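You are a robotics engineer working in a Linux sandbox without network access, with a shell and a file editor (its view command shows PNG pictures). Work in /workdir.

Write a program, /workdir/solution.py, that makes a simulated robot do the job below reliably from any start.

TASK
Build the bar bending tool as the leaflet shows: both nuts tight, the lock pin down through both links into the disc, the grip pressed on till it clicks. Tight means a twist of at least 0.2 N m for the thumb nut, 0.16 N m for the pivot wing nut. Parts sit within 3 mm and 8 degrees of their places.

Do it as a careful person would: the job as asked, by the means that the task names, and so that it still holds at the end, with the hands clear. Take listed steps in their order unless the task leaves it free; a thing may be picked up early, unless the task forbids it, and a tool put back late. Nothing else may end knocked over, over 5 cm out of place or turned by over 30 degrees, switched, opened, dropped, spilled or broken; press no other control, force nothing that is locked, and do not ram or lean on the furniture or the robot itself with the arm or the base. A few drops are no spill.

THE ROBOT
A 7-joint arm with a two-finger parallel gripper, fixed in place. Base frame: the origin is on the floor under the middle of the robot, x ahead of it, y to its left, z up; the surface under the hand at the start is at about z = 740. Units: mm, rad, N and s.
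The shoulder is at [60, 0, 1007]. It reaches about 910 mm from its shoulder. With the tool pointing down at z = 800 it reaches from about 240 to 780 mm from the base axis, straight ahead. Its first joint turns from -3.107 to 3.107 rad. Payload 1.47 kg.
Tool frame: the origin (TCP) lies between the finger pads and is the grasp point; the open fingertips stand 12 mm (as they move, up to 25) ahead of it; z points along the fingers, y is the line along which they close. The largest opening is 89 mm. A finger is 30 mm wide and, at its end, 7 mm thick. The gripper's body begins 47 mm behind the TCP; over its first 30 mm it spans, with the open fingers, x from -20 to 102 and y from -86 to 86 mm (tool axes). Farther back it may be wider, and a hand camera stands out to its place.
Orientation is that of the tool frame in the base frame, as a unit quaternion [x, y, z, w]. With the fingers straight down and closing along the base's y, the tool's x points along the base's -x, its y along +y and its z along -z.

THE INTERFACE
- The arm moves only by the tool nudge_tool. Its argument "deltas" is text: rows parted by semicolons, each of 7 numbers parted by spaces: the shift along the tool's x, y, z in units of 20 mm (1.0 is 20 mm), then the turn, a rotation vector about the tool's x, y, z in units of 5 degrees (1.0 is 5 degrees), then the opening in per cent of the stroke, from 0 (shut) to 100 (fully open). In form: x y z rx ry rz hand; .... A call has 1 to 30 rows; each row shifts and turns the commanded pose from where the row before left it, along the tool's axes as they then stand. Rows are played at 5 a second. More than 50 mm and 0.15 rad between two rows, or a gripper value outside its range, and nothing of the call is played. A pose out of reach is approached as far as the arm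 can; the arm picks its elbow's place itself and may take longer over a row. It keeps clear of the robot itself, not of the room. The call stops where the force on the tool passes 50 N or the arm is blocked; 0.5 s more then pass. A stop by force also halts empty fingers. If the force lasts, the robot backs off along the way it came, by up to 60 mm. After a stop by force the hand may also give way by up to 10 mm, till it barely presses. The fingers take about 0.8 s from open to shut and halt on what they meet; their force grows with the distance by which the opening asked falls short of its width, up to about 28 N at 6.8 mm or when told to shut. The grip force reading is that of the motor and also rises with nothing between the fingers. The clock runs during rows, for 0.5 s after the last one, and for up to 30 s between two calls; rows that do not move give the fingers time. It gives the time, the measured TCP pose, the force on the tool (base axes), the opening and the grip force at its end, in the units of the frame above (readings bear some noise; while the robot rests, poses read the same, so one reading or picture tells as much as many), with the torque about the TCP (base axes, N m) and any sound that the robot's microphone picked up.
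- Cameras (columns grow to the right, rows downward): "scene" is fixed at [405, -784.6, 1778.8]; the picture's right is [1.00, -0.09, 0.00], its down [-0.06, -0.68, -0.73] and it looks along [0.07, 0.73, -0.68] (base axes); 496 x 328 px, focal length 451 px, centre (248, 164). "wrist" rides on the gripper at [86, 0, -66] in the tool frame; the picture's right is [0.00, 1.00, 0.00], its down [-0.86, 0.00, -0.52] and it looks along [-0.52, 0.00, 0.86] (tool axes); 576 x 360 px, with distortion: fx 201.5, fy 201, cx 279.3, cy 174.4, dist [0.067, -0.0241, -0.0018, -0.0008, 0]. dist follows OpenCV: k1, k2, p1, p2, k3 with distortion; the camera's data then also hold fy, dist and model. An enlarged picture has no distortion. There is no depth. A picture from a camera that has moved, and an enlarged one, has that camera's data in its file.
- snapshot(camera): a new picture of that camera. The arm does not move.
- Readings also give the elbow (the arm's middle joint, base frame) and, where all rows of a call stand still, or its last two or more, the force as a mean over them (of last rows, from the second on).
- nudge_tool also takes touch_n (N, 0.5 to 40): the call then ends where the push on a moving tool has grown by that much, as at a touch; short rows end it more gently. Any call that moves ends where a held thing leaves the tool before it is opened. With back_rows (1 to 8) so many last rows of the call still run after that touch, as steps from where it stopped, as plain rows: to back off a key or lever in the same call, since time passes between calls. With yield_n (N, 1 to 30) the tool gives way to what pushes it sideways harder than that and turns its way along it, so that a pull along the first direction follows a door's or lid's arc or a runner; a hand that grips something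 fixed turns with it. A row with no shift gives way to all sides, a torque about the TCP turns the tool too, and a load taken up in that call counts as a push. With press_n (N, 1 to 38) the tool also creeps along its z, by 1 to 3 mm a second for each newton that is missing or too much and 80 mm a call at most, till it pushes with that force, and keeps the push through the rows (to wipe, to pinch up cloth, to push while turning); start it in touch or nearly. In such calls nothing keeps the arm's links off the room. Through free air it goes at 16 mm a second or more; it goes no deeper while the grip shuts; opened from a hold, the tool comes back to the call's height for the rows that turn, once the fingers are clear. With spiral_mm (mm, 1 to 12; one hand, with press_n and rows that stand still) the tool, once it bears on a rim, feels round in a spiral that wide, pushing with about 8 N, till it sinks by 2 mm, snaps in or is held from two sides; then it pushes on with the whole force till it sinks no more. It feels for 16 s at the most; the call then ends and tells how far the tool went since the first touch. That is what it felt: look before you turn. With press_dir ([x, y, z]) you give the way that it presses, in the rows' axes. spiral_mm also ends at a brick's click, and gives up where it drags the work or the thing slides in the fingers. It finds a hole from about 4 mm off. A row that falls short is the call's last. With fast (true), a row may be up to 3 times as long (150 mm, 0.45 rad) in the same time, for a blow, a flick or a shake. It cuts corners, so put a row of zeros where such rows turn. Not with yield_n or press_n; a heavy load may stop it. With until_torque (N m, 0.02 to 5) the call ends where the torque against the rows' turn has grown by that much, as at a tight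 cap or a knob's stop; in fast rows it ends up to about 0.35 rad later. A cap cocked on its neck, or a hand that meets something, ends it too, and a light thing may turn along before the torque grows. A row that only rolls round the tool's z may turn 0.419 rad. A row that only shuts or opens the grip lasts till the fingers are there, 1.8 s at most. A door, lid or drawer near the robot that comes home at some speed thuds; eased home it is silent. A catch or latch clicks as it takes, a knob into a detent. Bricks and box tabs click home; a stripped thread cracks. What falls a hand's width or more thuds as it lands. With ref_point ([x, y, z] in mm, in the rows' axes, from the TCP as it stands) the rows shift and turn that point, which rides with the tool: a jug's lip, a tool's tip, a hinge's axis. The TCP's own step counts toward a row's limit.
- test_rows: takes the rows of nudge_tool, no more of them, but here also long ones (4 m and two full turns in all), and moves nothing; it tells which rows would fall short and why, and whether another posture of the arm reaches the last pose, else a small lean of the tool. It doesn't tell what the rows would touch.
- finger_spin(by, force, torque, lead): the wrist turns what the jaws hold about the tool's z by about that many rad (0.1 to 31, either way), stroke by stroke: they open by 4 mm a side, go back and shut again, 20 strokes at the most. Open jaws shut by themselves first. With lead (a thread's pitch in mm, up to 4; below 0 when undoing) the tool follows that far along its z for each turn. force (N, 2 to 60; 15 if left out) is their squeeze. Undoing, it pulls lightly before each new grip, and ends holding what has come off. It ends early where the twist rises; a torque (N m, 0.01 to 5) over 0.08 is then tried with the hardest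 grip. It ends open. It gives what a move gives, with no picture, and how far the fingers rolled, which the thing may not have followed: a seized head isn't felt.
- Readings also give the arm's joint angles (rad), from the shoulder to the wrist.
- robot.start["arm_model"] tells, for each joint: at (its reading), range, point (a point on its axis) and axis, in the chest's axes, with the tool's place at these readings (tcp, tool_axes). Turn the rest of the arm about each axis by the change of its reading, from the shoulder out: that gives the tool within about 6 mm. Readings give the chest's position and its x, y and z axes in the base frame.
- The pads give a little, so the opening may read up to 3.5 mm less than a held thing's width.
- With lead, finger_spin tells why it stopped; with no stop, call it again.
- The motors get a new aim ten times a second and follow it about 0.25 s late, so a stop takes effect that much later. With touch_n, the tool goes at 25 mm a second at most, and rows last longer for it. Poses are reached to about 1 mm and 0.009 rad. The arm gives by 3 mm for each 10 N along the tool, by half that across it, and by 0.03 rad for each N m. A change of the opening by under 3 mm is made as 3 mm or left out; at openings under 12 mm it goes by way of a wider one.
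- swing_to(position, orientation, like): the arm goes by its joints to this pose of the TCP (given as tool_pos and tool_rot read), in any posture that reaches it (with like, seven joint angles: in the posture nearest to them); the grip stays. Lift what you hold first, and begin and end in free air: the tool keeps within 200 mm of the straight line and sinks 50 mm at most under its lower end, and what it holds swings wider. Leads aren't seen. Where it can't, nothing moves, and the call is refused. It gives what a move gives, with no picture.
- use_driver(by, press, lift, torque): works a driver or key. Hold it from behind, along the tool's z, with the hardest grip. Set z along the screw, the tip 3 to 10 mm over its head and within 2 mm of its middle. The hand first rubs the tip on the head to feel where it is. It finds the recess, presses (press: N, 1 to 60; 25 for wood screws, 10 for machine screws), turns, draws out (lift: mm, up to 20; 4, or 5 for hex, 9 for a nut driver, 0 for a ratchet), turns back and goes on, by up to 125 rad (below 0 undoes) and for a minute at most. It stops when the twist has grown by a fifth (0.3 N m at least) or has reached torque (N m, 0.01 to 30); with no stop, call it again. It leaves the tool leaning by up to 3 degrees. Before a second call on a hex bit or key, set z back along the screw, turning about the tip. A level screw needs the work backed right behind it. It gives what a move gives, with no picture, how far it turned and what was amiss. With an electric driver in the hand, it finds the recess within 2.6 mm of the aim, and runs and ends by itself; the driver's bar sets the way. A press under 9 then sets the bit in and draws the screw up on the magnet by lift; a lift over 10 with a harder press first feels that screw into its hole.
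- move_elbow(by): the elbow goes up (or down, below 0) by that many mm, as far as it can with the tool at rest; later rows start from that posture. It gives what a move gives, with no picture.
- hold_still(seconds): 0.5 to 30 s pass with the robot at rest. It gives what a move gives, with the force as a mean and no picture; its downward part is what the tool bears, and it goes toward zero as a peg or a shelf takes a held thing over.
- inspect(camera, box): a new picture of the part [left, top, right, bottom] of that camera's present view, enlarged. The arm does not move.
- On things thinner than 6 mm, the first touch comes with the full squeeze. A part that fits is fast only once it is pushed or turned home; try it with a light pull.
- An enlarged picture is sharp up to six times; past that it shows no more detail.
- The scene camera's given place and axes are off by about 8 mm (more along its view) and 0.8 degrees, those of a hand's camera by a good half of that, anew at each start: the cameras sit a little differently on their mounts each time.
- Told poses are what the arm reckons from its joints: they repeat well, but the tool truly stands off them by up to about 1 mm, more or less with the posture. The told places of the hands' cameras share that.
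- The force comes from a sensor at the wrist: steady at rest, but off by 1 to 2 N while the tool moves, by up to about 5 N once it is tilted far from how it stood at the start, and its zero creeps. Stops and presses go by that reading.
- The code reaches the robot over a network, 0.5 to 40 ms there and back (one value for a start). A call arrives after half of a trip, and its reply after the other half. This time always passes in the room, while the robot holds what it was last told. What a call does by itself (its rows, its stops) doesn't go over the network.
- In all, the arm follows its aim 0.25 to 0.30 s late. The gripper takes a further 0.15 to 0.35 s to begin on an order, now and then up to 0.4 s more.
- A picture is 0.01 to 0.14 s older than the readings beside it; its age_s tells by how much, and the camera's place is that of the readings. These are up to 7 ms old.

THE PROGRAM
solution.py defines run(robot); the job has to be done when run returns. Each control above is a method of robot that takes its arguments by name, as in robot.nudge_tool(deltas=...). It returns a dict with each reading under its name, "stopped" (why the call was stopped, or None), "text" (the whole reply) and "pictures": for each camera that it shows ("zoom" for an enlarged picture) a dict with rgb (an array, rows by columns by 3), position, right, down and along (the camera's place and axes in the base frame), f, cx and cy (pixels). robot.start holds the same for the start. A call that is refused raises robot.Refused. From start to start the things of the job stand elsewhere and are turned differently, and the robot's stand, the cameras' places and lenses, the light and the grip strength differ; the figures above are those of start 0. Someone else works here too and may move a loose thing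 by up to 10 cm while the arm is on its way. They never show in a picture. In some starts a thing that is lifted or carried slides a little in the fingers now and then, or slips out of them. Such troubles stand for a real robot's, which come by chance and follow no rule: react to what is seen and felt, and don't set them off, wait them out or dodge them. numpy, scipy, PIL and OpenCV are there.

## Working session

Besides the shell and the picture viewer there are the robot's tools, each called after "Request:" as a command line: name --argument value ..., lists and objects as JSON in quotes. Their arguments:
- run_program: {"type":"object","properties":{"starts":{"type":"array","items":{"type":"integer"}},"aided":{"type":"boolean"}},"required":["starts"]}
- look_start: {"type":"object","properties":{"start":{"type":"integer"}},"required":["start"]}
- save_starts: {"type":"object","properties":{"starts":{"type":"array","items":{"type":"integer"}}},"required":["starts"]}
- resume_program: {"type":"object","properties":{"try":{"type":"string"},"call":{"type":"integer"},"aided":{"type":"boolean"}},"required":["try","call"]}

Start 0 reads:
time_s: 0.0
tool_pos: [453.1, 163.2, 1036.9]
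tool_rot: [0.0, 1.0, 0.0, 0.0]
contact_force: [0.0, 0.0, 0.0]
ft_torque: [0.0, 0.0, 0.0]
width: 88.7
finger_force: 0.0
joint angles: [1.709, -0.48, -1.087, 2.014, -0.428, 1.382, -2.384]
elbow: [121.7, -105.9, 1277.9]
chest position: [-0.1, 0.1, 1007.1]
chest axes: [[1.0, 0.0, 0.0], [0.0, 1.0, 0.0], [0.0, 0.0, 1.0]]
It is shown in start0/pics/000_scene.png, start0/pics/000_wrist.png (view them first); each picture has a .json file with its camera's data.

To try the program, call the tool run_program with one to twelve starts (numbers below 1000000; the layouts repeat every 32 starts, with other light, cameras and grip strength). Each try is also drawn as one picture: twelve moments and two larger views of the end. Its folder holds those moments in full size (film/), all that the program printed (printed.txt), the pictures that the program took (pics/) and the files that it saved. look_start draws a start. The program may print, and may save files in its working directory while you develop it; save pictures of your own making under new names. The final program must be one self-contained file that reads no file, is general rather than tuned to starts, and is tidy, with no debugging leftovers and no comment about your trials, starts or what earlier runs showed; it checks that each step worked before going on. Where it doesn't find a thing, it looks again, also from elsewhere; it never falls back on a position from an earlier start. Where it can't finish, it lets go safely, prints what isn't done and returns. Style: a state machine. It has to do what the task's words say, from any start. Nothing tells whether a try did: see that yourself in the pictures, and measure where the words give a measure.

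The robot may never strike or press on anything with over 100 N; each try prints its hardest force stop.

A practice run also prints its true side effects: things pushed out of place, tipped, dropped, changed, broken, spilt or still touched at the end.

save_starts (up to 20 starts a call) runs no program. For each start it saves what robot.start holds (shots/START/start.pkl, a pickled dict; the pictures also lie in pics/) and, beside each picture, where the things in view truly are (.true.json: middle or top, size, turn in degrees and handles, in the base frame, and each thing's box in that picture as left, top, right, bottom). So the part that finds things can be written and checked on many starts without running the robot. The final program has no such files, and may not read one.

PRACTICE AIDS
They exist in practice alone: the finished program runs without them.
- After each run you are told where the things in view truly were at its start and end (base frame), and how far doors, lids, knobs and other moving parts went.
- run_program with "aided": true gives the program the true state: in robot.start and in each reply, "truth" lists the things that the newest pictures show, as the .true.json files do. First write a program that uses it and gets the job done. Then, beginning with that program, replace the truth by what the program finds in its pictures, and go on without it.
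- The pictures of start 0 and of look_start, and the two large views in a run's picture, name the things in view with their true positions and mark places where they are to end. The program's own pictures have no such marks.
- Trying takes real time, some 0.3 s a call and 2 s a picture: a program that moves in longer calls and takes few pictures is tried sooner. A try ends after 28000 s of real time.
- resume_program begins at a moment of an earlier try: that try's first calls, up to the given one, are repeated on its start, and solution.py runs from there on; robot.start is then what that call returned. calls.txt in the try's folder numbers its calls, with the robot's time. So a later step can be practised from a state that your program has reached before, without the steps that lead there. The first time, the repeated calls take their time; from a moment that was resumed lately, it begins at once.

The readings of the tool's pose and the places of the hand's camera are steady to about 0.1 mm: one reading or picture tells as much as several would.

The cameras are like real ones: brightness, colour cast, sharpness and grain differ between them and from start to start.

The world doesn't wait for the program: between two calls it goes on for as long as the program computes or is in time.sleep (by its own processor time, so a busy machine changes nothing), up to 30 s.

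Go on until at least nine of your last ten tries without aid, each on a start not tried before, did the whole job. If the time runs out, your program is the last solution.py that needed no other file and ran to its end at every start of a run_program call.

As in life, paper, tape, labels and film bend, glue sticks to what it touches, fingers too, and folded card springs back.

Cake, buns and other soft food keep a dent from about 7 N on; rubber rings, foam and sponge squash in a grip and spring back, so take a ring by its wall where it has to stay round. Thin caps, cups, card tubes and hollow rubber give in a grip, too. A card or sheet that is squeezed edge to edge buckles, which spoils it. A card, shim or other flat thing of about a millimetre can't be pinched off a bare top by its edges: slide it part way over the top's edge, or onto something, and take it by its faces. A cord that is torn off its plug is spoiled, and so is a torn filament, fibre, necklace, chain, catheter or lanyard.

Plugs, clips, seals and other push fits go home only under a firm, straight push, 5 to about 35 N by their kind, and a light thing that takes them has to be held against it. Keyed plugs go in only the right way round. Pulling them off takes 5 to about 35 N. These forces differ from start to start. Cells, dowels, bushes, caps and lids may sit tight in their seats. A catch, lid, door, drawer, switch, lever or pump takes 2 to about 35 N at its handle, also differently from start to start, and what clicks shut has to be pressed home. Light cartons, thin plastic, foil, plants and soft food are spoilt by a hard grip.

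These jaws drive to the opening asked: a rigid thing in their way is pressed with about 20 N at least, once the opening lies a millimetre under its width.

```bash
cd /workdir; ls -laR . | head -50; cat start0/pics/*.json; nproc; free -g; python3 -c "import cv2, scipy, numpy; print(cv2.__version__, scipy.__version__, numpy.__version__)"
```

```text
.:
total 16
drwxr-xr-x  4 agent agent 4096 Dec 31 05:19 .
drwxr-xr-x 22 root  root  4096 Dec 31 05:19 ..
drwxr-xr-x  2 agent agent 4096 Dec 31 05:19 pics
drwxr-xr-x  3 agent agent 4096 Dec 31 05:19 start0

./pics:
total 8
drwxr-xr-x 2 agent agent 4096 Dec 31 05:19 .
drwxr-xr-x 4 agent agent 4096 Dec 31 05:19 ..

./start0:
total 12
drwxr-xr-x 3 agent agent 4096 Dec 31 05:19 .
drwxr-xr-x 4 agent agent 4096 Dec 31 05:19 ..
drwxr-xr-x 2 agent agent 4096 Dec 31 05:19 pics

./start0/pics:
total 592
drwxr-xr-x 2 agent agent   4096 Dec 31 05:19 .
drwxr-xr-x 3 agent agent   4096 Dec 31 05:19 ..
-rw-r--r-- 1 agent agent    196 Jan  1  1970 000_scene.json
-rw-r--r-- 1 agent agent 243294 Jan  1  1970 000_scene.png
-rw-r--r-- 1 agent agent    273 Jan  1  1970 000_wrist.json
-rw-r--r-- 1 agent agent 342592 Jan  1  1970 000_wrist.png
{"position": [405.0, -784.6, 1778.8], "right": [0.9959, -0.0901, 0.0], "down": [-0.0615, -0.6804, -0.7302], "along": [0.0658, 0.7273, -0.6832], "f": 450.6, "cx": 248.0, "cy": 164.0, "age_s": 0.08}{"position": [366.5, 162.9, 1103.1], "right": [-0.0001, 1.0, 0.0015], "down": [0.8558, -0.0007, 0.5173], "along": [0.5173, 0.0012, -0.8558], "f": 201.5, "cx": 279.3, "cy": 174.4, "fy": 201.0, "dist": [0.067, -0.0241, -0.0018, -0.0008, 0], "model": "radial", "age_s": 0.091}2
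               total        used        free      shared  buff/cache   available
Mem:               3           0           3           0           0           3
Swap:              0           0           0
4.12.0 1.16.1 2.3.5
```

View /workdir/start0/pics/000_scene.png

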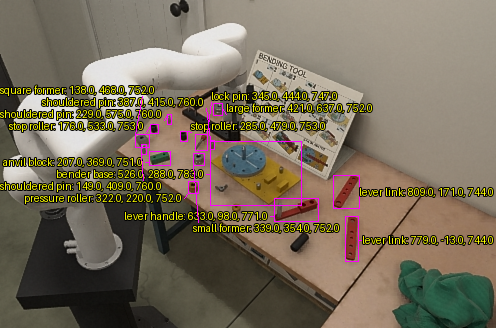

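View /workdir/start0/pics/000_wrist.png

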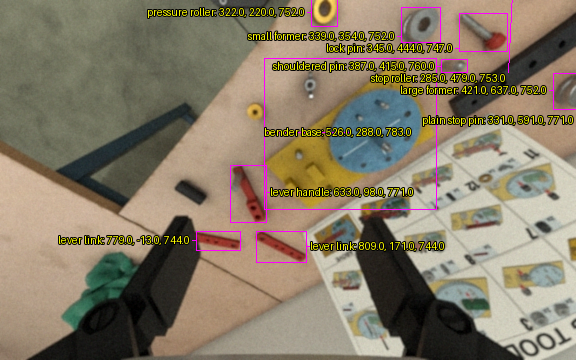

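Request:
save_starts --starts '[0,1,2,3,4,5,6,7,8,9,10,11]'

```text
shots/0: start.pkl, pics/000_scene.true.json, pics/000_wrist.true.json
shots/1: start.pkl, pics/000_scene.true.json, pics/000_wrist.true.json
shots/2: start.pkl, pics/000_scene.true.json, pics/000_wrist.true.json
shots/3: start.pkl, pics/000_scene.true.json, pics/000_wrist.true.json
shots/4: start.pkl, pics/000_scene.true.json, pics/000_wrist.true.json
shots/5: start.pkl, pics/000_scene.true.json, pics/000_wrist.true.json
shots/6: start.pkl, pics/000_scene.true.json, pics/000_wrist.true.json
shots/7: start.pkl, pics/000_scene.true.json, pics/000_wrist.true.json
shots/8: start.pkl, pics/000_scene.true.json, pics/000_wrist.true.json
shots/9: start.pkl, pics/000_scene.true.json, pics/000_wrist.true.json
shots/10: start.pkl, pics/000_scene.true.json, pics/000_wrist.true.json
shots/11: start.pkl, pics/000_scene.true.json, pics/000_wrist.true.json
```

```bash
cd /workdir; ls -R shots/0; cat shots/0/pics/000_scene.true.json; echo; cat shots/0/pics/000_wrist.true.json; python3 -c "
import pickle
d=pickle.load(open('shots/0/start.pkl','rb'))
for k,v in d.items():
    if k!='pictures': print(k,':',v)
for k,v in d['pictures'].items():
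    print(k,{a:(b if a!='rgb' else b.shape) for a,b in v.items()})
"
```

```text
shots/0:
pics
start.pkl

shots/0/pics:
000_scene.json
000_scene.png
000_scene.true.json
000_wrist.json
000_wrist.png
000_wrist.true.json
{"time_s": 0.0, "things": [{"name": "bender base", "centre": [526.0, 288.0, 783.0], "size": [275.0, 156.0, 85.0], "yaw": -50.0, "tilt": 0, "foot_top_z": [740.0, 825.0], "box": [210, 141, 301, 205]}, {"name": "anvil block", "centre": [207.0, 369.0, 751.0], "size": [64.0, 24.0, 22.0], "yaw": 20.0, "tilt": 0, "foot_top_z": [740.0, 762.0], "box": [149, 151, 170, 165]}, {"name": "plain stop pin", "centre": [331.0, 591.0, 771.0], "size": [10.0, 10.0, 54.0], "yaw": -48.0, "tilt": 0, "foot_top_z": [744.0, 798.0]}, {"name": "stop roller", "centre": [285.0, 479.0, 753.0], "size": [25.0, 25.0, 26.0], "yaw": 144.0, "tilt": 0, "foot_top_z": [740.0, 766.0], "box": [180, 131, 187, 141]}, {"name": "stop roller", "centre": [176.0, 533.0, 753.0], "size": [25.0, 25.0, 26.0], "yaw": 84.0, "tilt": 0, "foot_top_z": [740.0, 766.0], "box": [150, 124, 158, 133]}, {"name": "lever link", "centre": [809.0, 171.0, 744.0], "size": [154.0, 28.0, 8.0], "yaw": 53.0, "tilt": 0, "foot_top_z": [740.0, 748.0], "box": [333, 175, 359, 208]}, {"name": "lever link", "centre": [779.0, -13.0, 744.0], "size": [154.0, 28.0, 8.0], "yaw": -107.0, "tilt": 0, "foot_top_z": [740.0, 748.0], "box": [345, 216, 358, 261]}, {"name": "large former", "centre": [421.0, 637.0, 752.0], "size": [49.0, 49.0, 24.0], "yaw": -112.0, "tilt": 0, "foot_top_z": [740.0, 764.0], "box": [213, 103, 222, 115]}, {"name": "shouldered pin", "centre": [229.0, 575.0, 760.0], "size": [14.0, 14.0, 39.0], "yaw": -14.0, "tilt": 0, "foot_top_z": [740.0, 779.0], "box": [167, 114, 171, 124]}, {"name": "shouldered pin", "centre": [387.0, 415.0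, 760.0], "size": [14.0, 14.0, 39.0], "yaw": -135.0, "tilt": 0, "foot_top_z": [740.0, 779.0], "box": [210, 140, 214, 149]}, {"name": "shouldered pin", "centre": [149.0, 409.0, 760.0], "size": [14.0, 14.0, 39.0], "yaw": -132.0, "tilt": 0, "foot_top_z": [740.0, 779.0], "box": [141, 144, 146, 154]}, {"name": "pressure roller", "centre": [322.0, 220.0, 752.0], "size": [31.0, 31.0, 24.0], "yaw": -47.0, "tilt": 0, "foot_top_z": [740.0, 763.0], "box": [188, 181, 198, 193]}, {"name": "lever handle", "centre": [633.0, 98.0, 771.0], "size": [138.0, 24.0, 62.0], "yaw": -162.0, "tilt": 0, "foot_top_z": [740.0, 802.0], "box": [274, 198, 318, 221]}, {"name": "lock pin", "centre": [345.0, 444.0, 747.0], "size": [20.0, 20.0, 72.0], "yaw": 151.0, "tilt": 84, "foot_top_z": [732.0, 763.0], "box": [195, 134, 207, 150]}, {"name": "small former", "centre": [339.0, 354.0, 752.0], "size": [37.0, 37.0, 24.0], "yaw": -44.0, "tilt": 0, "foot_top_z": [740.0, 764.0], "box": [193, 153, 204, 165]}, {"name": "square former", "centre": [138.0, 468.0, 752.0], "size": [34.0, 34.0, 24.0], "yaw": -150.0, "tilt": 0, "foot_top_z": [740.0, 764.0], "box": [135, 134, 149, 147]}]}
{"time_s": 0.0, "things": [{"name": "bender base", "centre": [526.0, 288.0, 783.0], "size": [275.0, 156.0, 85.0], "yaw": -50.0, "tilt": 0, "foot_top_z": [740.0, 825.0], "box": [264, 58, 436, 209]}, {"name": "anvil block", "centre": [207.0, 369.0, 751.0], "size": [64.0, 24.0, 22.0], "yaw": 20.0, "tilt": 0, "foot_top_z": [740.0, 762.0]}, {"name": "plain stop pin", "centre": [331.0, 591.0, 771.0], "size": [10.0, 10.0, 54.0], "yaw": -48.0, "tilt": 0, "foot_top_z": [744.0, 798.0], "box": [582, 20, 596, 33]}, {"name": "stop roller", "centre": [285.0, 479.0, 753.0], "size": [25.0, 25.0, 26.0], "yaw": 144.0, "tilt": 0, "foot_top_z": [740.0, 766.0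], "box": [512, -34, 552, -7]}, {"name": "stop roller", "centre": [176.0, 533.0, 753.0], "size": [25.0, 25.0, 26.0], "yaw": 84.0, "tilt": 0, "foot_top_z": [740.0, 766.0]}, {"name": "lever link", "centre": [809.0, 171.0, 744.0], "size": [154.0, 28.0, 8.0], "yaw": 53.0, "tilt": 0, "foot_top_z": [740.0, 748.0], "box": [256, 231, 306, 262]}, {"name": "lever link", "centre": [779.0, -13.0, 744.0], "size": [154.0, 28.0, 8.0], "yaw": -107.0, "tilt": 0, "foot_top_z": [740.0, 748.0], "box": [196, 231, 240, 250]}, {"name": "large former", "centre": [421.0, 637.0, 752.0], "size": [49.0, 49.0, 24.0], "yaw": -112.0, "tilt": 0, "foot_top_z": [740.0, 764.0], "box": [553, 73, 600, 109]}, {"name": "shouldered pin", "centre": [229.0, 575.0, 760.0], "size": [14.0, 14.0, 39.0], "yaw": -14.0, "tilt": 0, "foot_top_z": [740.0, 779.0]}, {"name": "shouldered pin", "centre": [387.0, 415.0, 760.0], "size": [14.0, 14.0, 39.0], "yaw": -135.0, "tilt": 0, "foot_top_z": [740.0, 779.0], "box": [441, 59, 467, 72]}, {"name": "shouldered pin", "centre": [149.0, 409.0, 760.0], "size": [14.0, 14.0, 39.0], "yaw": -132.0, "tilt": 0, "foot_top_z": [740.0, 779.0]}, {"name": "pressure roller", "centre": [322.0, 220.0, 752.0], "size": [31.0, 31.0, 24.0], "yaw": -47.0, "tilt": 0, "foot_top_z": [740.0, 763.0], "box": [311, -7, 337, 26]}, {"name": "lever handle", "centre": [633.0, 98.0, 771.0], "size": [138.0, 24.0, 62.0], "yaw": -162.0, "tilt": 0, "foot_top_z": [740.0, 802.0], "box": [230, 165, 266, 222]}, {"name": "lock pin", "centre": [345.0, 444.0, 747.0], "size": [20.0, 20.0, 72.0], "yaw": 151.0, "tilt": 84, "foot_top_z": [732.0, 763.0], "box": [459, 13, 507, 51]}, {"name": "small former", "centre": [339.0, 354.0, 752.0], "size": [37.0, 37.0, 24.0], "yaw": -44.0, "tilt": 0, "foot_top_z": [740.0, 764.0], "box": [401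, 7, 440, 42]}, {"name": "square former", "centre": [138.0, 468.0, 752.0], "size": [34.0, 34.0, 24.0], "yaw": -150.0, "tilt": 0, "foot_top_z": [740.0, 764.0]}]}stopped : None
text : time_s: 0.0
tool_pos: [453.1, 163.2, 1036.9]
tool_rot: [0.0, 1.0, 0.0, 0.0]
contact_force: [0.0, 0.0, 0.0]
ft_torque: [0.0, 0.0, 0.0]
width: 88.7
finger_force: 0.0
joint angles: [1.709, -0.48, -1.087, 2.014, -0.428, 1.382, -2.384]
elbow: [121.7, -105.9, 1277.9]
chest position: [-0.1, 0.1, 1007.1]
chest axes: [[1.0, 0.0, 0.0], [0.0, 1.0, 0.0], [0.0, 0.0, 1.0]]
time_s : 0.0
tool_pos : [453.1, 163.2, 1036.9]
tool_rot : [0.0, 1.0, 0.0, 0.0]
contact_force : [0.0, 0.0, 0.0]
ft_torque : [0.0, 0.0, 0.0]
width : 88.7
finger_force : 0.0
joint angles : [1.709, -0.48, -1.087, 2.014, -0.428, 1.382, -2.384]
elbow : [121.7, -105.9, 1277.9]
chest position : [-0.1, 0.1, 1007.1]
chest axes : [[1.0, 0.0, 0.0], [0.0, 1.0, 0.0], [0.0, 0.0, 1.0]]
arm_model : {'at': [1.70885, -0.47927, -1.08751, 2.01359, -0.4283, 1.38265, -2.38447], 'range': [[-3.05433, 3.05433], [-2.02458, 2.05949], [-3.05433, 3.05433], [-0.05236, 3.15905], [-3.05433, 3.05433], [-1.65806, 3.10669], [-3.05433, 3.05433]], 'point': [[60.0, 0.0, 0.0], [60.0, 0.0, 0.0], [78.6, -133.8, 260.0], [121.7, -106.0, 271.2], [397.9, 110.8, 276.6], [397.9, 110.8, 276.6], [453.1, 163.1, 179.7]], 'axis': [[0.0, 0.0, 1.0], [-0.9905, -0.1376, 0.0], [0.0635, -0.4567, 0.8873], [-0.5685, 0.7143, 0.4083], [0.714, 0.6749, -0.1865], [-0.6869, 0.7268, 0.0002], [0.0003, 0.0006, -1.0]], 'slides': [False, False, False, False, False, False, False], 'tcp': [453.2, 163.1, 29.9], 'tool_axes': [[-1.0, -0.0001, -0.0003], [-0.0001, 1.0, 0.0006], [0.0003, 0.0006, -1.0]]}
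scene {'position': array([ 405. , -784.6, 1778.8]), 'right': array([ 0.9959, -0.0901,  0.    ]), 'down': array([-0.0615, -0.6804, -0.7302]), 'along': array([ 0.0658,  0.7273, -0.6832]), 'f': 450.6, 'cx': 248.0, 'cy': 164.0, 'age_s': 0.08, 'rgb': (328, 496, 3)}
wrist {'position': array([ 366.5,  162.9, 1103.1]), 'right': array([-1.0e-04,  1.0e+00,  1.5e-03]), 'down': array([ 8.558e-01, -7.000e-04,  5.173e-01]), 'along': array([ 0.5173,  0.0012, -0.8558]), 'f': 201.5, 'cx': 279.3, 'cy': 174.4, 'fy': 201.0, 'dist': array([ 0.067 , -0.0241, -0.0018, -0.0008,  0.    ]), 'model': 'radial', 'age_s': 0.091, 'rgb': (360, 576, 3)}
```

```bash
cd /workdir; mkdir -p tmp; python3 -c "
import pickle, numpy as np, cv2
ims=[]
for s in range(12):
    d=pickle.load(open(f'shots/{s}/start.pkl','rb'))
    p=d['pictures']['scene']
    w=d['pictures']['wrist']
    print(s,d['tool_pos'],d['tool_rot'],d['chest position'],p['position'],p['along'],p['f'],p['rgb'].shape,w['f'],w['rgb'].shape,w['position']-d['tool_pos'], w['along'])
    im=cv2.resize(p['rgb'],(620,410),interpolation=cv2.INTER_CUBIC)
    ims.append(im)
g=np.vstack([np.hstack(ims[i*3:i*3+3]) for i in range(4)])
cv2.imwrite('tmp/a.png',g[...,::-1])
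"
```

```text
0 [453.1, 163.2, 1036.9] [0.0, 1.0, 0.0, 0.0] [-0.1, 0.1, 1007.1] [ 405.  -784.6 1778.8] [ 0.0658  0.7273 -0.6832] 450.6 (328, 496, 3) 201.5 (360, 576, 3) [-86.6  -0.3  66.2] [ 0.5173  0.0012 -0.8558]
1 [424.5, 188.4, 1062.3] [0.0, 1.0, 0.0, 0.001] [-0.1, -0.0, 1007.0] [-532.8  530.8 1723.3] [ 0.719  -0.1787 -0.6716] 450.6 (328, 496, 3) 201.5 (360, 576, 3) [-86.4  -0.4  66.2] [ 5.192e-01 -1.000e-04 -8.547e-01]
2 [-57.6, 386.1, 1003.1] [0.0, 1.0, 0.0, 0.0] [0.1, 0.1, 1006.9] [ 348.  -503.6 1624.9] [ 0.055   0.7143 -0.6976] 424.5 (328, 496, 3) 201.5 (360, 576, 3) [-86.3  -0.6  66.3] [ 5.172e-01  5.000e-04 -8.559e-01]
3 [291.2, 393.1, 1076.8] [0.0, 1.0, 0.0, 0.0] [0.1, 0.0, 1006.9] [ -14.1 -399.1 1673.3] [ 0.3594  0.3797 -0.8525] 373.4 (328, 496, 3) 201.5 (360, 576, 3) [-86.3  -0.4  66.3] [ 0.5172 -0.0009 -0.8559]
4 [469.9, 250.0, 1082.8] [0.0, 1.0, 0.0, 0.001] [-0.1, -0.2, 1007.2] [  35.2  842.8 1409.6] [ 0.4071 -0.6561 -0.6355] 405.8 (328, 496, 3) 201.5 (360, 576, 3) [-86.4  -0.6  66.3] [ 5.180e-01 -6.000e-04 -8.553e-01]
5 [282.0, 311.3, 1053.1] [0.0, 1.0, 0.0, 0.0] [-0.0, -0.2, 1006.9] [ 492.5 -605.4 1426.7] [ 0.0235  0.8043 -0.5938] 416.1 (328, 496, 3) 201.5 (360, 576, 3) [-86.4  -0.4  66. ] [ 5.162e-01  5.000e-04 -8.565e-01]
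6 [138.7, 377.1, 1075.6] [-0.001, 1.0, -0.001, -0.001] [-0.0, -0.0, 1007.0] [ 684.2 -538.4 1466.4] [-0.1008  0.764  -0.6373] 362.8 (328, 496, 3) 201.5 (360, 576, 3) [-86.5   0.5  66.3] [ 5.158e-01  3.000e-04 -8.567e-01]
7 [54.9, 441.6, 1014.3] [0.0, 1.0, 0.0, 0.0] [-0.0, -0.1, 1006.9] [ 413.4 -433.7 1503.6] [-0.0532  0.7371 -0.6737] 450.2 (328, 496, 3) 201.5 (360, 576, 3) [-86.1  -0.3  66. ] [ 0.5179  0.0018 -0.8554]
8 [290.0, 433.8, 1015.3] [-0.001, 1.0, 0.001, 0.0] [0.0, 0.1, 1006.9] [ 409.8 -487.3 1695.1] [ 0.1002  0.5919 -0.7998] 415.1 (328, 496, 3) 201.5 (360, 576, 3) [-86.   -0.4  66.7] [ 0.5177  0.0021 -0.8556]
9 [480.5, -199.1, 1022.0] [0.0, 1.0, 0.0, 0.0] [-0.1, 0.2, 1006.8] [ -12.7  457.2 1447.6] [ 0.5214 -0.5567 -0.6467] 423.1 (328, 496, 3) 201.5 (360, 576, 3) [-86.2   0.1  66.1] [ 0.518   0.0011 -0.8554]
10 [231.2, 477.4, 1075.1] [0.0, 1.0, 0.0, 0.0] [0.0, -0.1, 1007.1] [-373.9  280.1 1567.1] [ 0.7024  0.1123 -0.7029] 450.6 (328, 496, 3) 201.5 (360, 576, 3) [-86.    0.1  66.4] [ 5.158e-01 -6.000e-04 -8.567e-01]
11 [446.2, 123.3, 1027.8] [0.0, 1.0, 0.0, 0.0] [-0.1, -0.0, 1006.9] [ 226.7 -561.9 1544.5] [ 0.346   0.5349 -0.7708] 430.8 (328, 496, 3) 201.5 (360, 576, 3) [-86.6   0.3  65.8] [ 0.5169  0.0011 -0.8561]
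```

View /workdir/tmp/a.png

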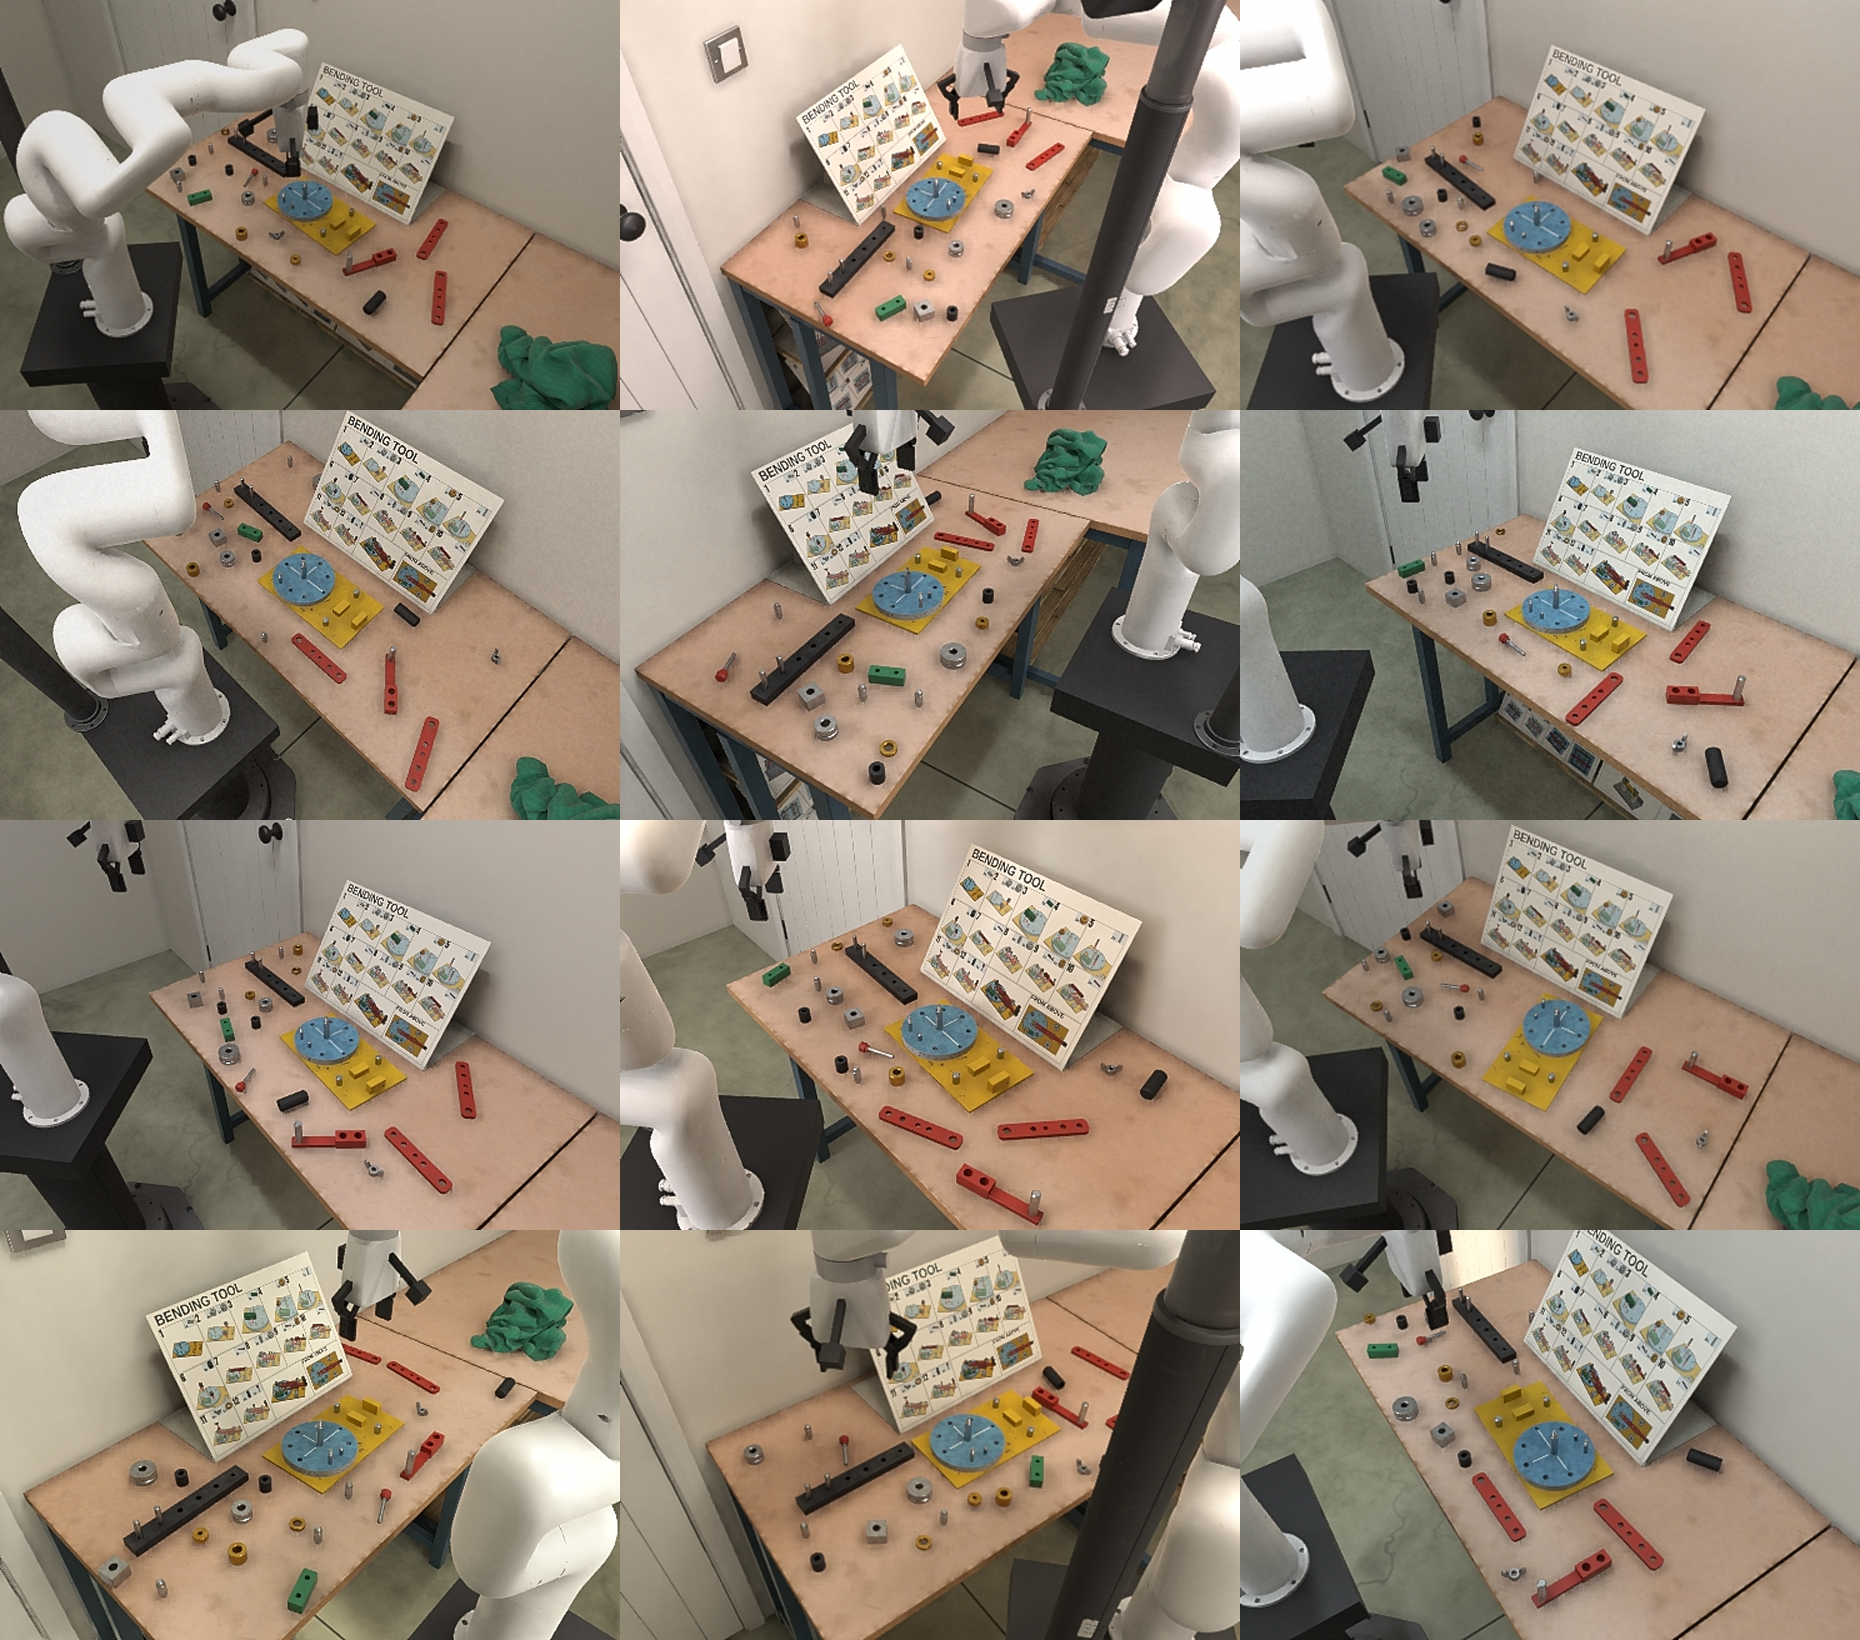

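```bash
cd /workdir; cat > solution.py <<'EOF'
import numpy as np, cv2
def run(robot):
    print(robot.start.get('truth'))
    print([a for a in dir(robot) if not a.startswith('_')])
    r=robot.inspect(camera='scene', box=[230,10,430,200])
    print(r['text'])
    z=r['pictures']['zoom']
    print({k:(v if k!='rgb' else v.shape) for k,v in z.items()})
    r=robot.inspect(camera='scene', box=[210,130,340,240])
    r=robot.inspect(camera='scene', box=[80,60,250,230])
    r=robot.inspect(camera='wrist', box=[0,0,576,360])
    z=r['pictures']['zoom']
    print({k:(v if k!='rgb' else v.shape) for k,v in z.items()})
    r=robot.inspect(camera='wrist', box=[200,100,296,160])
    z=r['pictures']['zoom']
    print({k:(v if k!='rgb' else v.shape) for k,v in z.items()})
    print(r['text'])
EOF
```

```text
(no output)
```

Request:
run_program --starts '[7]' --aided true

```text
start 7: the program ran to its end; ended at 0 s after 5 calls; force stops 0; side effects: none; picture: runs/002_start7/film.png
truly, at the start (base frame, mm): bender base middle [401.0, 356.0, 783.0], turned -50.0 degrees; anvil block middle [-13.0, 569.0, 751.0], turned 59.0 degrees; plain stop pin middle [153.0, 670.0, 771.0], turned -49.0 degrees; plain stop pin middle [179.0, 640.0, 771.0], turned -49.0 degrees; stop roller middle [85.0, 432.0, 753.0], turned 99.0 degrees; stop roller middle [189.0, 295.0, 753.0], turned -121.0 degrees; lever link middle [556.0, 172.0, 744.0], turned 9.0 degrees; lever link middle [347.0, 164.0, 744.0], turned 157.0 degrees; large former middle [260.0, 737.0, 752.0], turned -17.0 degrees; shouldered pin middle [60.0, 634.0, 760.0], turned -108.0 degrees; shouldered pin middle [224.0, 264.0, 760.0], turned -168.0 degrees; shouldered pin middle [91.0, 531.0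, 760.0], turned -122.0 degrees; pressure roller middle [296.0, 273.0, 752.0], turned -12.0 degrees; lever handle middle [479.0, 39.0, 771.0], turned -29.0 degrees; thrust washer middle [99.0, 702.0, 744.0], turned 12.0 degrees; lock pin middle [249.0, 340.0, 747.0], turned -107.0 degrees
truly, at the end (base frame, mm): bender base middle [401.0, 356.0, 783.0], turned -50.0 degrees; anvil block middle [-13.0, 569.0, 751.0], turned 59.0 degrees; plain stop pin middle [153.0, 670.0, 771.0], turned -49.0 degrees; plain stop pin middle [179.0, 640.0, 771.0], turned -49.0 degrees; stop roller middle [85.0, 432.0, 753.0], turned 99.0 degrees; stop roller middle [189.0, 295.0, 753.0], turned -121.0 degrees; lever link middle [556.0, 172.0, 744.0], turned 9.0 degrees; lever link middle [347.0, 164.0, 744.0], turned 157.0 degrees; large former middle [260.0, 737.0, 752.0], turned -17.0 degrees; shouldered pin middle [60.0, 634.0, 760.0], turned -108.0 degrees; shouldered pin middle [224.0, 264.0, 760.0], turned -168.0 degrees; shouldered pin middle [91.0, 531.0, 760.0], turned -122.0 degrees; pressure roller middle [296.0, 273.0, 752.0], turned -12.0 degrees; lever handle middle [479.0, 39.0, 771.0], turned -29.0 degrees; thrust washer middle [99.0, 702.0, 744.0], turned 12.0 degrees; lock pin middle [249.0, 340.0, 747.0], turned -107.0 degrees
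 0, 'foot_top_z': [740.0, 766.0]}, {'name': 'stop roller', 'centre': [189.0, 295.0, 753.0], 'size': [25.0, 25.0, 26.0], 'yaw': -121.0, 'tilt': 0, 'foot_top_z': [740.0, 766.0]}, {'name': 'lever link', 'centre': [556.0, 172.0, 744.0], 'size': [154.0, 28.0, 8.0], 'yaw': 9.0, 'tilt': 0, 'foot_top_z': [740.0, 748.0]}, {'name': 'lever link', 'centre': [347.0, 164.0, 744.0], 'size': [154.0, 28.0, 8.0], 'yaw': 157.0, 'tilt': 0, 'foot_top_z': [740.0, 748.0]}, {'name': 'large former', 'centre': [260.0, 737.0, 752.0], 'size': [49.0, 49.0, 24.0], 'yaw': -17.0, 'tilt': 0, 'foot_top_z': [740.0, 764.0]}, {'name': 'shouldered pin', 'centre': [60.0, 634.0, 760.0], 'size': [14.0, 14.0, 39.0], 'yaw': -108.0, 'tilt': 0, 'foot_top_z': [740.0, 779.0]}, {'name': 'shouldered pin', 'centre': [224.0, 264.0, 760.0], 'size': [14.0, 14.0, 39.0], 'yaw': -168.0, 'tilt': 0, 'foot_top_z': [740.0, 779.0]}, {'name': 'shouldered pin', 'centre': [91.0, 531.0, 760.0], 'size': [14.0, 14.0, 39.0], 'yaw': -122.0, 'tilt': 0, 'foot_top_z': [740.0, 779.0]}, {'name': 'pressure roller', 'centre': [296.0, 273.0, 752.0], 'size': [31.0, 31.0, 24.0], 'yaw': -12.0, 'tilt': 0, 'foot_top_z': [740.0, 763.0]}, {'name': 'lever handle', 'centre': [479.0, 39.0, 771.0], 'size': [138.0, 24.0, 62.0], 'yaw': -29.0, 'tilt': 0, 'foot_top_z': [740.0, 802.0]}, {'name': 'thrust washer', 'centre': [99.0, 702.0, 744.0], 'size': [28.0, 28.0, 8.0], 'yaw': 12.0, 'tilt': 0, 'foot_top_z': [740.0, 748.0]}, {'name': 'lock pin', 'centre': [249.0, 340.0, 747.0], 'size': [20.0, 20.0, 72.0], 'yaw': -107.0, 'tilt': 84, 'foot_top_z': [732.0, 763.0]}]
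['Refused', 'start']
1.73 times; it has an f, cx and cy of its own
{'position': array([ 413.4, -433.7, 1503.6]), 'right': array([0.9974, 0.072 , 0.    ]), 'down': array([ 0.0485, -0.6719, -0.739 ]), 'along': array([-0.0532,  0.7371, -0.6737]), 'f': 777.2, 'cx': 106.4, 'cy': 265.9, 'age_s': 0.092, 'rgb': (328, 496, 3)}
{'position': array([ -31.2,  441.4, 1080.3]), 'right': array([-5.0e-04,  1.0e+00,  1.9e-03]), 'down': array([ 8.552e-01, -5.000e-04,  5.182e-01]), 'along': array([ 0.5182,  0.0019, -0.8552]), 'f': 191.7, 'cx': 269.7, 'cy': 168.0, 'age_s': 0.047, 'rgb': (358, 576, 3)}
{'position': array([ -31.2,  441.4, 1080.3]), 'right': array([-5.0e-04,  1.0e+00,  1.9e-03]), 'down': array([ 8.552e-01, -5.000e-04,  5.182e-01]), 'along': array([ 0.5182,  0.0019, -0.8552]), 'f': 1213.6, 'cx': 473.9, 'cy': 444.2, 'age_s': 0.044, 'rgb': (358, 576, 3)}
6.02 times; it has an f, cx and cy of its own
```

```bash
cd /workdir; ls -R runs; cat runs/002_start7/calls.txt; head -c 1500 runs/002_start7/printed.txt
```

```text
runs:
002_start7

runs/002_start7:
calls.txt
film
film.png
pics
printed.txt
solution.py

runs/002_start7/film:
00_0s.png
01_0s.png
02_0s.png
03_0s.png
04_0s.png
05_0s.png
06_0s.png
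07_0s.png
08_0s.png
09_0s.png
10_0s.png
11_0s.png

runs/002_start7/pics:
000_scene.json
000_scene.png
000_wrist.json
000_wrist.png
001_zoom.json
001_zoom.png
002_zoom.json
002_zoom.png
003_zoom.json
003_zoom.png
004_zoom.json
004_zoom.png
005_zoom.json
005_zoom.png
1 0.0 s inspect
2 0.0 s inspect
3 0.1 s inspect
4 0.1 s inspect
5 0.1 s inspect
[{'name': 'bender base', 'centre': [401.0, 356.0, 783.0], 'size': [275.0, 156.0, 85.0], 'yaw': -50.0, 'tilt': 0, 'foot_top_z': [740.0, 825.0]}, {'name': 'anvil block', 'centre': [-13.0, 569.0, 751.0], 'size': [64.0, 24.0, 22.0], 'yaw': 59.0, 'tilt': 0, 'foot_top_z': [740.0, 762.0]}, {'name': 'plain stop pin', 'centre': [153.0, 670.0, 771.0], 'size': [10.0, 10.0, 54.0], 'yaw': -49.0, 'tilt': 0, 'foot_top_z': [744.0, 798.0]}, {'name': 'plain stop pin', 'centre': [179.0, 640.0, 771.0], 'size': [10.0, 10.0, 54.0], 'yaw': -49.0, 'tilt': 0, 'foot_top_z': [744.0, 798.0]}, {'name': 'stop roller', 'centre': [85.0, 432.0, 753.0], 'size': [25.0, 25.0, 26.0], 'yaw': 99.0, 'tilt': 0, 'foot_top_z': [740.0, 766.0]}, {'name': 'stop roller', 'centre': [189.0, 295.0, 753.0], 'size': [25.0, 25.0, 26.0], 'yaw': -121.0, 'tilt': 0, 'foot_top_z': [740.0, 766.0]}, {'name': 'lever link', 'centre': [556.0, 172.0, 744.0], 'size': [154.0, 28.0, 8.0], 'yaw': 9.0, 'tilt': 0, 'foot_top_z': [740.0, 748.0]}, {'name': 'lever link', 'centre': [347.0, 164.0, 744.0], 'size': [154.0, 28.0, 8.0], 'yaw': 157.0, 'tilt': 0, 'foot_top_z': [740.0, 748.0]}, {'name': 'large former', 'centre': [260.0, 737.0, 752.0], 'size': [49.0, 49.0, 24.0], 'yaw': -17.0, 'tilt': 0, 'foot_top_z': [740.0, 764.0]}, {'name': 'shouldered pin', 'centre': [60.0, 634.0, 760.0], 'size': [14.0, 14.0, 39.0], 'yaw': -108.0, 'tilt': 0, 'foot_top_z': [740.0, 779.0]}, {'name': 'shouldered pin', 'centre': [224.0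, 264.0, 760.0], 'size': [14.0, 14.0, 39
```

View /workdir/runs/002_start7/film.png

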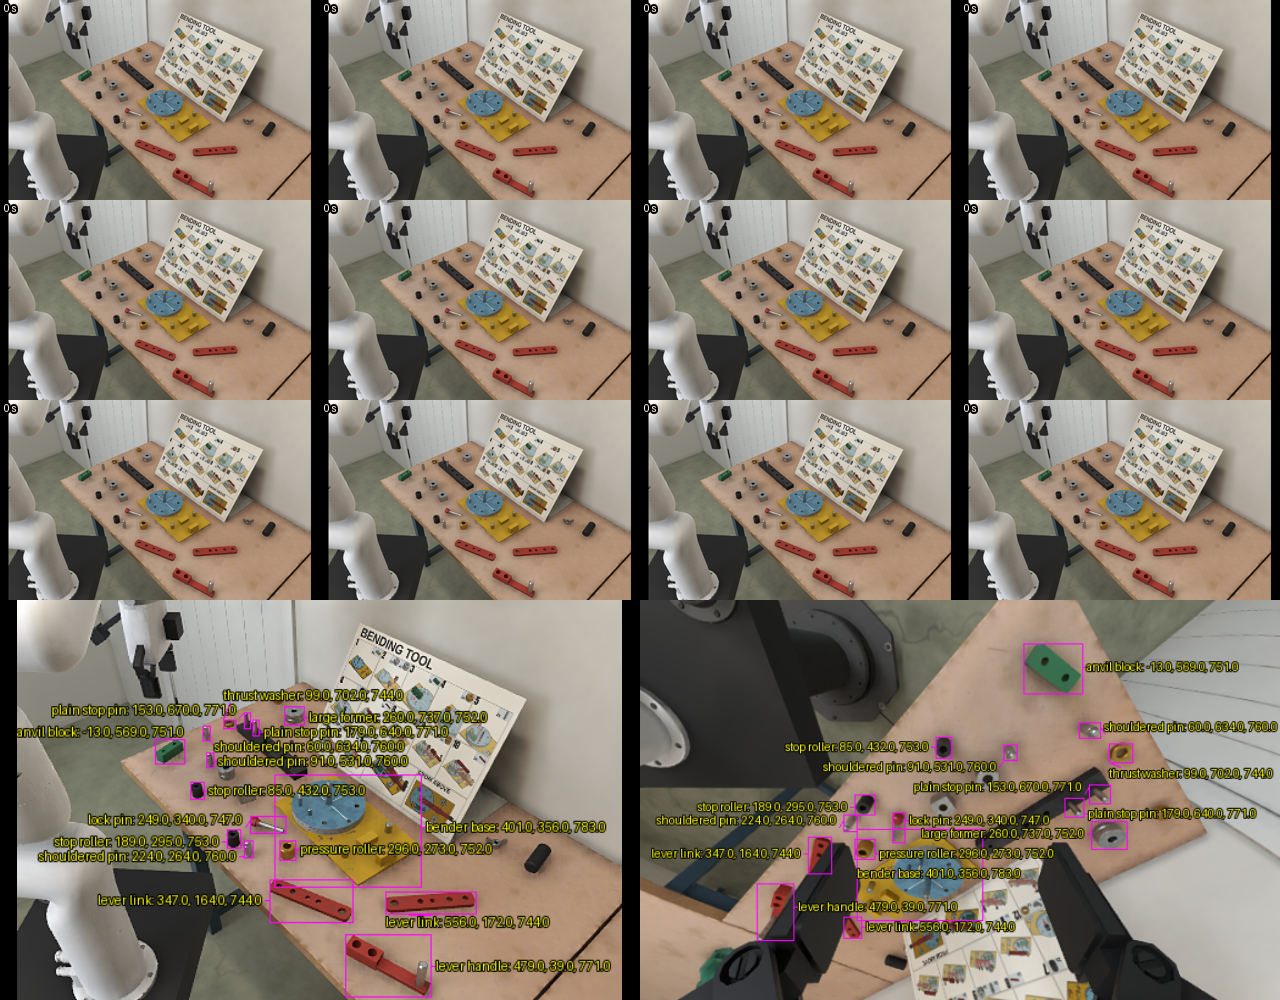

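```bash
cd /workdir; cat > solution.py <<'EOF'
import numpy as np, cv2
def mosaic(robot, cam, box, name):
    p=robot.start['pictures'][cam]
    l,t,r,b=box
    W,H=82,54
    out=np.zeros(((b-t)*6,(r-l)*6,3),np.uint8)
    for y in range(t,b,H-2):
        for x in range(l,r,W-2):
            z=robot.inspect(camera=cam, box=[x,y,x+W,y+H])['pictures']['zoom']
            s=6*p['f']/z['f']
            M=np.array([[s,0,(p['cx']-l)*6-s*z['cx']],[0,s,(p['cy']-t)*6-s*z['cy']]])
            w=cv2.warpAffine(z['rgb'],M,out.shape[1::-1],flags=cv2.INTER_CUBIC,borderMode=cv2.BORDER_REPLICATE)
            m=cv2.warpAffine(np.ones(z['rgb'].shape[:2],np.uint8),M,out.shape[1::-1],flags=cv2.INTER_NEAREST)
            out[m>0]=w[m>0]
    cv2.imwrite(name,out[...,::-1])
def run(robot):
    x=robot.start['tool_pos'][0]
    if abs(x-480.5)<1:
        mosaic(robot,'scene',[110,10,300,190],'leaf.png')
    elif abs(x-282)<1:
        mosaic(robot,'scene',[230,25,400,180],'leaf.png')
    else:
        mosaic(robot,'scene',[235,15,425,200],'leaf.png')
EOF
```

```text
(no output)
```

Request:
run_program --starts '[9,5,7]' --aided true

```text
start 9: the program ran to its end; ended at 0 s after 12 calls; force stops 0; side effects: none; picture: runs/003_start9/film.png
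truly, at the start (base frame, mm): bender base middle [523.0, -186.0, 783.0], turned -88.0 degrees; anvil block middle [322.0, 123.0, 751.0], turned -70.0 degrees; plain stop pin middle [585.0, 235.0, 771.0], turned -90.0 degrees; plain stop pin middle [585.0, 195.0, 771.0], turned -90.0 degrees; stop roller middle [652.0, 103.0, 753.0], turned -114.0 degrees; stop roller middle [528.0, 7.0, 753.0], turned 77.0 degrees; lever link middle [714.0, -477.0, 744.0], turned 6.0 degrees; lever link middle [539.0, -485.0, 744.0], turned -8.0 degrees; large former middle [716.0, 144.0, 752.0], turned 89.0 degrees; shouldered pin middle [476.0, 269.0, 760.0], turned -39.0 degrees; shouldered pin middle [373.0, 33.0, 760.0], turned 79.0 degrees; shouldered pin middle [401.0, -80.0, 760.0], turned -129.0 degrees; pressure roller middle [446.0, 146.0, 752.0], turned 22.0 degrees; lever handle middle [361.0, -259.0, 771.0], turned 95.0 degrees; thrust washer middle [423.0, 30.0, 744.0], turned -158.0 degrees; lock pin middle [339.0, -101.0, 747.0], turned 28.0 degrees
truly, at the end (base frame, mm): bender base middle [523.0, -186.0, 783.0], turned -88.0 degrees; anvil block middle [322.0, 123.0, 751.0], turned -70.0 degrees; plain stop pin middle [585.0, 235.0, 771.0], turned -90.0 degrees; plain stop pin middle [585.0, 195.0, 771.0], turned -90.0 degrees; stop roller middle [652.0, 103.0, 753.0], turned -114.0 degrees; stop roller middle [528.0, 7.0, 753.0], turned 77.0 degrees; lever link middle [714.0, -477.0, 744.0], turned 6.0 degrees; lever link middle [539.0, -485.0, 744.0], turned -8.0 degrees; large former middle [716.0, 144.0, 752.0], turned 89.0 degrees; shouldered pin middle [476.0, 269.0, 760.0], turned -39.0 degrees; shouldered pin middle [373.0, 33.0, 760.0], turned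 79.0 degrees; shouldered pin middle [401.0, -80.0, 760.0], turned -129.0 degrees; pressure roller middle [446.0, 146.0, 752.0], turned 22.0 degrees; lever handle middle [361.0, -259.0, 771.0], turned 95.0 degrees; thrust washer middle [423.0, 30.0, 744.0], turned -158.0 degrees; lock pin middle [339.0, -101.0, 747.0], turned 28.0 degrees

start 5: the program ran to its end; ended at 1 s after 9 calls; force stops 0; side effects: none; picture: runs/003_start5/film.png
truly, at the start (base frame, mm): bender base middle [583.0, 289.0, 783.0], turned -44.0 degrees; anvil block middle [195.0, 518.0, 751.0], turned 42.0 degrees; plain stop pin middle [351.0, 626.0, 771.0], turned -44.0 degrees; plain stop pin middle [380.0, 598.0, 771.0], turned -44.0 degrees; stop roller middle [295.0, 471.0, 753.0], turned 143.0 degrees; stop roller middle [212.0, 433.0, 753.0], turned -153.0 degrees; lever link middle [607.0, 67.0, 744.0], turned -131.0 degrees; lever link middle [823.0, 226.0, 744.0], turned 52.0 degrees; large former middle [373.0, 450.0, 752.0], turned 46.0 degrees; shouldered pin middle [243.0, 382.0, 760.0], turned -140.0 degrees; shouldered pin middle [302.0, 605.0, 760.0], turned 155.0 degrees; shouldered pin middle [247.0, 550.0, 760.0], turned 32.0 degrees; pressure roller middle [402.0, 305.0, 752.0], turned -64.0 degrees; lever handle middle [806.0, 58.0, 771.0], turned -5.0 degrees; thrust washer middle [406.0, 729.0, 744.0], turned 107.0 degrees; lock pin middle [454.0, 216.0, 747.0], turned -138.0 degrees
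truly, at the end (base frame, mm): bender base middle [583.0, 289.0, 783.0], turned -44.0 degrees; anvil block middle [195.0, 518.0, 751.0], turned 42.0 degrees; plain stop pin middle [351.0, 626.0, 771.0], turned -44.0 degrees; plain stop pin middle [380.0, 598.0, 771.0], turned -44.0 degrees; stop roller middle [295.0, 471.0, 753.0], turned 143.0 degrees; stop roller middle [212.0, 433.0, 753.0], turned -153.0 degrees; lever link middle [607.0, 67.0, 744.0], turned -131.0 degrees; lever link middle [823.0, 226.0, 744.0], turned 52.0 degrees; large former middle [373.0, 450.0, 752.0], turned 46.0 degrees; shouldered pin middle [243.0, 382.0, 760.0], turned -140.0 degrees; shouldered pin middle [302.0, 605.0, 760.0], turned 155.0 degrees; shouldered pin middle [247.0, 550.0, 760.0], turned 32.0 degrees; pressure roller middle [402.0, 305.0, 752.0], turned -64.0 degrees; lever handle middle [806.0, 58.0, 771.0], turned -5.0 degrees; thrust washer middle [406.0, 729.0, 744.0], turned 107.0 degrees; lock pin middle [454.0, 216.0, 747.0], turned -138.0 degrees

start 7: the program ran to its end; ended at 1 s after 12 calls; force stops 0; side effects: none; picture: runs/003_start7/film.png
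truly, at the start (base frame, mm): bender base middle [401.0, 356.0, 783.0], turned -50.0 degrees; anvil block middle [-13.0, 569.0, 751.0], turned 59.0 degrees; plain stop pin middle [153.0, 670.0, 771.0], turned -49.0 degrees; plain stop pin middle [179.0, 640.0, 771.0], turned -49.0 degrees; stop roller middle [85.0, 432.0, 753.0], turned 99.0 degrees; stop roller middle [189.0, 295.0, 753.0], turned -121.0 degrees; lever link middle [556.0, 172.0, 744.0], turned 9.0 degrees; lever link middle [347.0, 164.0, 744.0], turned 157.0 degrees; large former middle [260.0, 737.0, 752.0], turned -17.0 degrees; shouldered pin middle [60.0, 634.0, 760.0], turned -108.0 degrees; shouldered pin middle [224.0, 264.0, 760.0], turned -168.0 degrees; shouldered pin middle [91.0, 531.0, 760.0], turned -122.0 degrees; pressure roller middle [296.0, 273.0, 752.0], turned -12.0 degrees; lever handle middle [479.0, 39.0, 771.0], turned -29.0 degrees; thrust washer middle [99.0, 702.0, 744.0], turned 12.0 degrees; lock pin middle [249.0, 340.0, 747.0], turned -107.0 degrees
truly, at the end (base frame, mm): bender base middle [401.0, 356.0, 783.0], turned -50.0 degrees; anvil block middle [-13.0, 569.0, 751.0], turned 59.0 degrees; plain stop pin middle [153.0, 670.0, 771.0], turned -49.0 degrees; plain stop pin middle [179.0, 640.0, 771.0], turned -49.0 degrees; stop roller middle [85.0, 432.0, 753.0], turned 99.0 degrees; stop roller middle [189.0, 295.0, 753.0], turned -121.0 degrees; lever link middle [556.0, 172.0, 744.0], turned 9.0 degrees; lever link middle [347.0, 164.0, 744.0], turned 157.0 degrees; large former middle [260.0, 737.0, 752.0], turned -17.0 degrees; shouldered pin middle [60.0, 634.0, 760.0], turned -108.0 degrees; shouldered pin middle [224.0, 264.0, 760.0], turned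 -168.0 degrees; shouldered pin middle [91.0, 531.0, 760.0], turned -122.0 degrees; pressure roller middle [296.0, 273.0, 752.0], turned -12.0 degrees; lever handle middle [479.0, 39.0, 771.0], turned -29.0 degrees; thrust washer middle [99.0, 702.0, 744.0], turned 12.0 degrees; lock pin middle [249.0, 340.0, 747.0], turned -107.0 degrees
```

```bash
cd /workdir; ls runs/003_start9
```

```text
calls.txt
film
film.png
leaf.png
pics
printed.txt
solution.py
```

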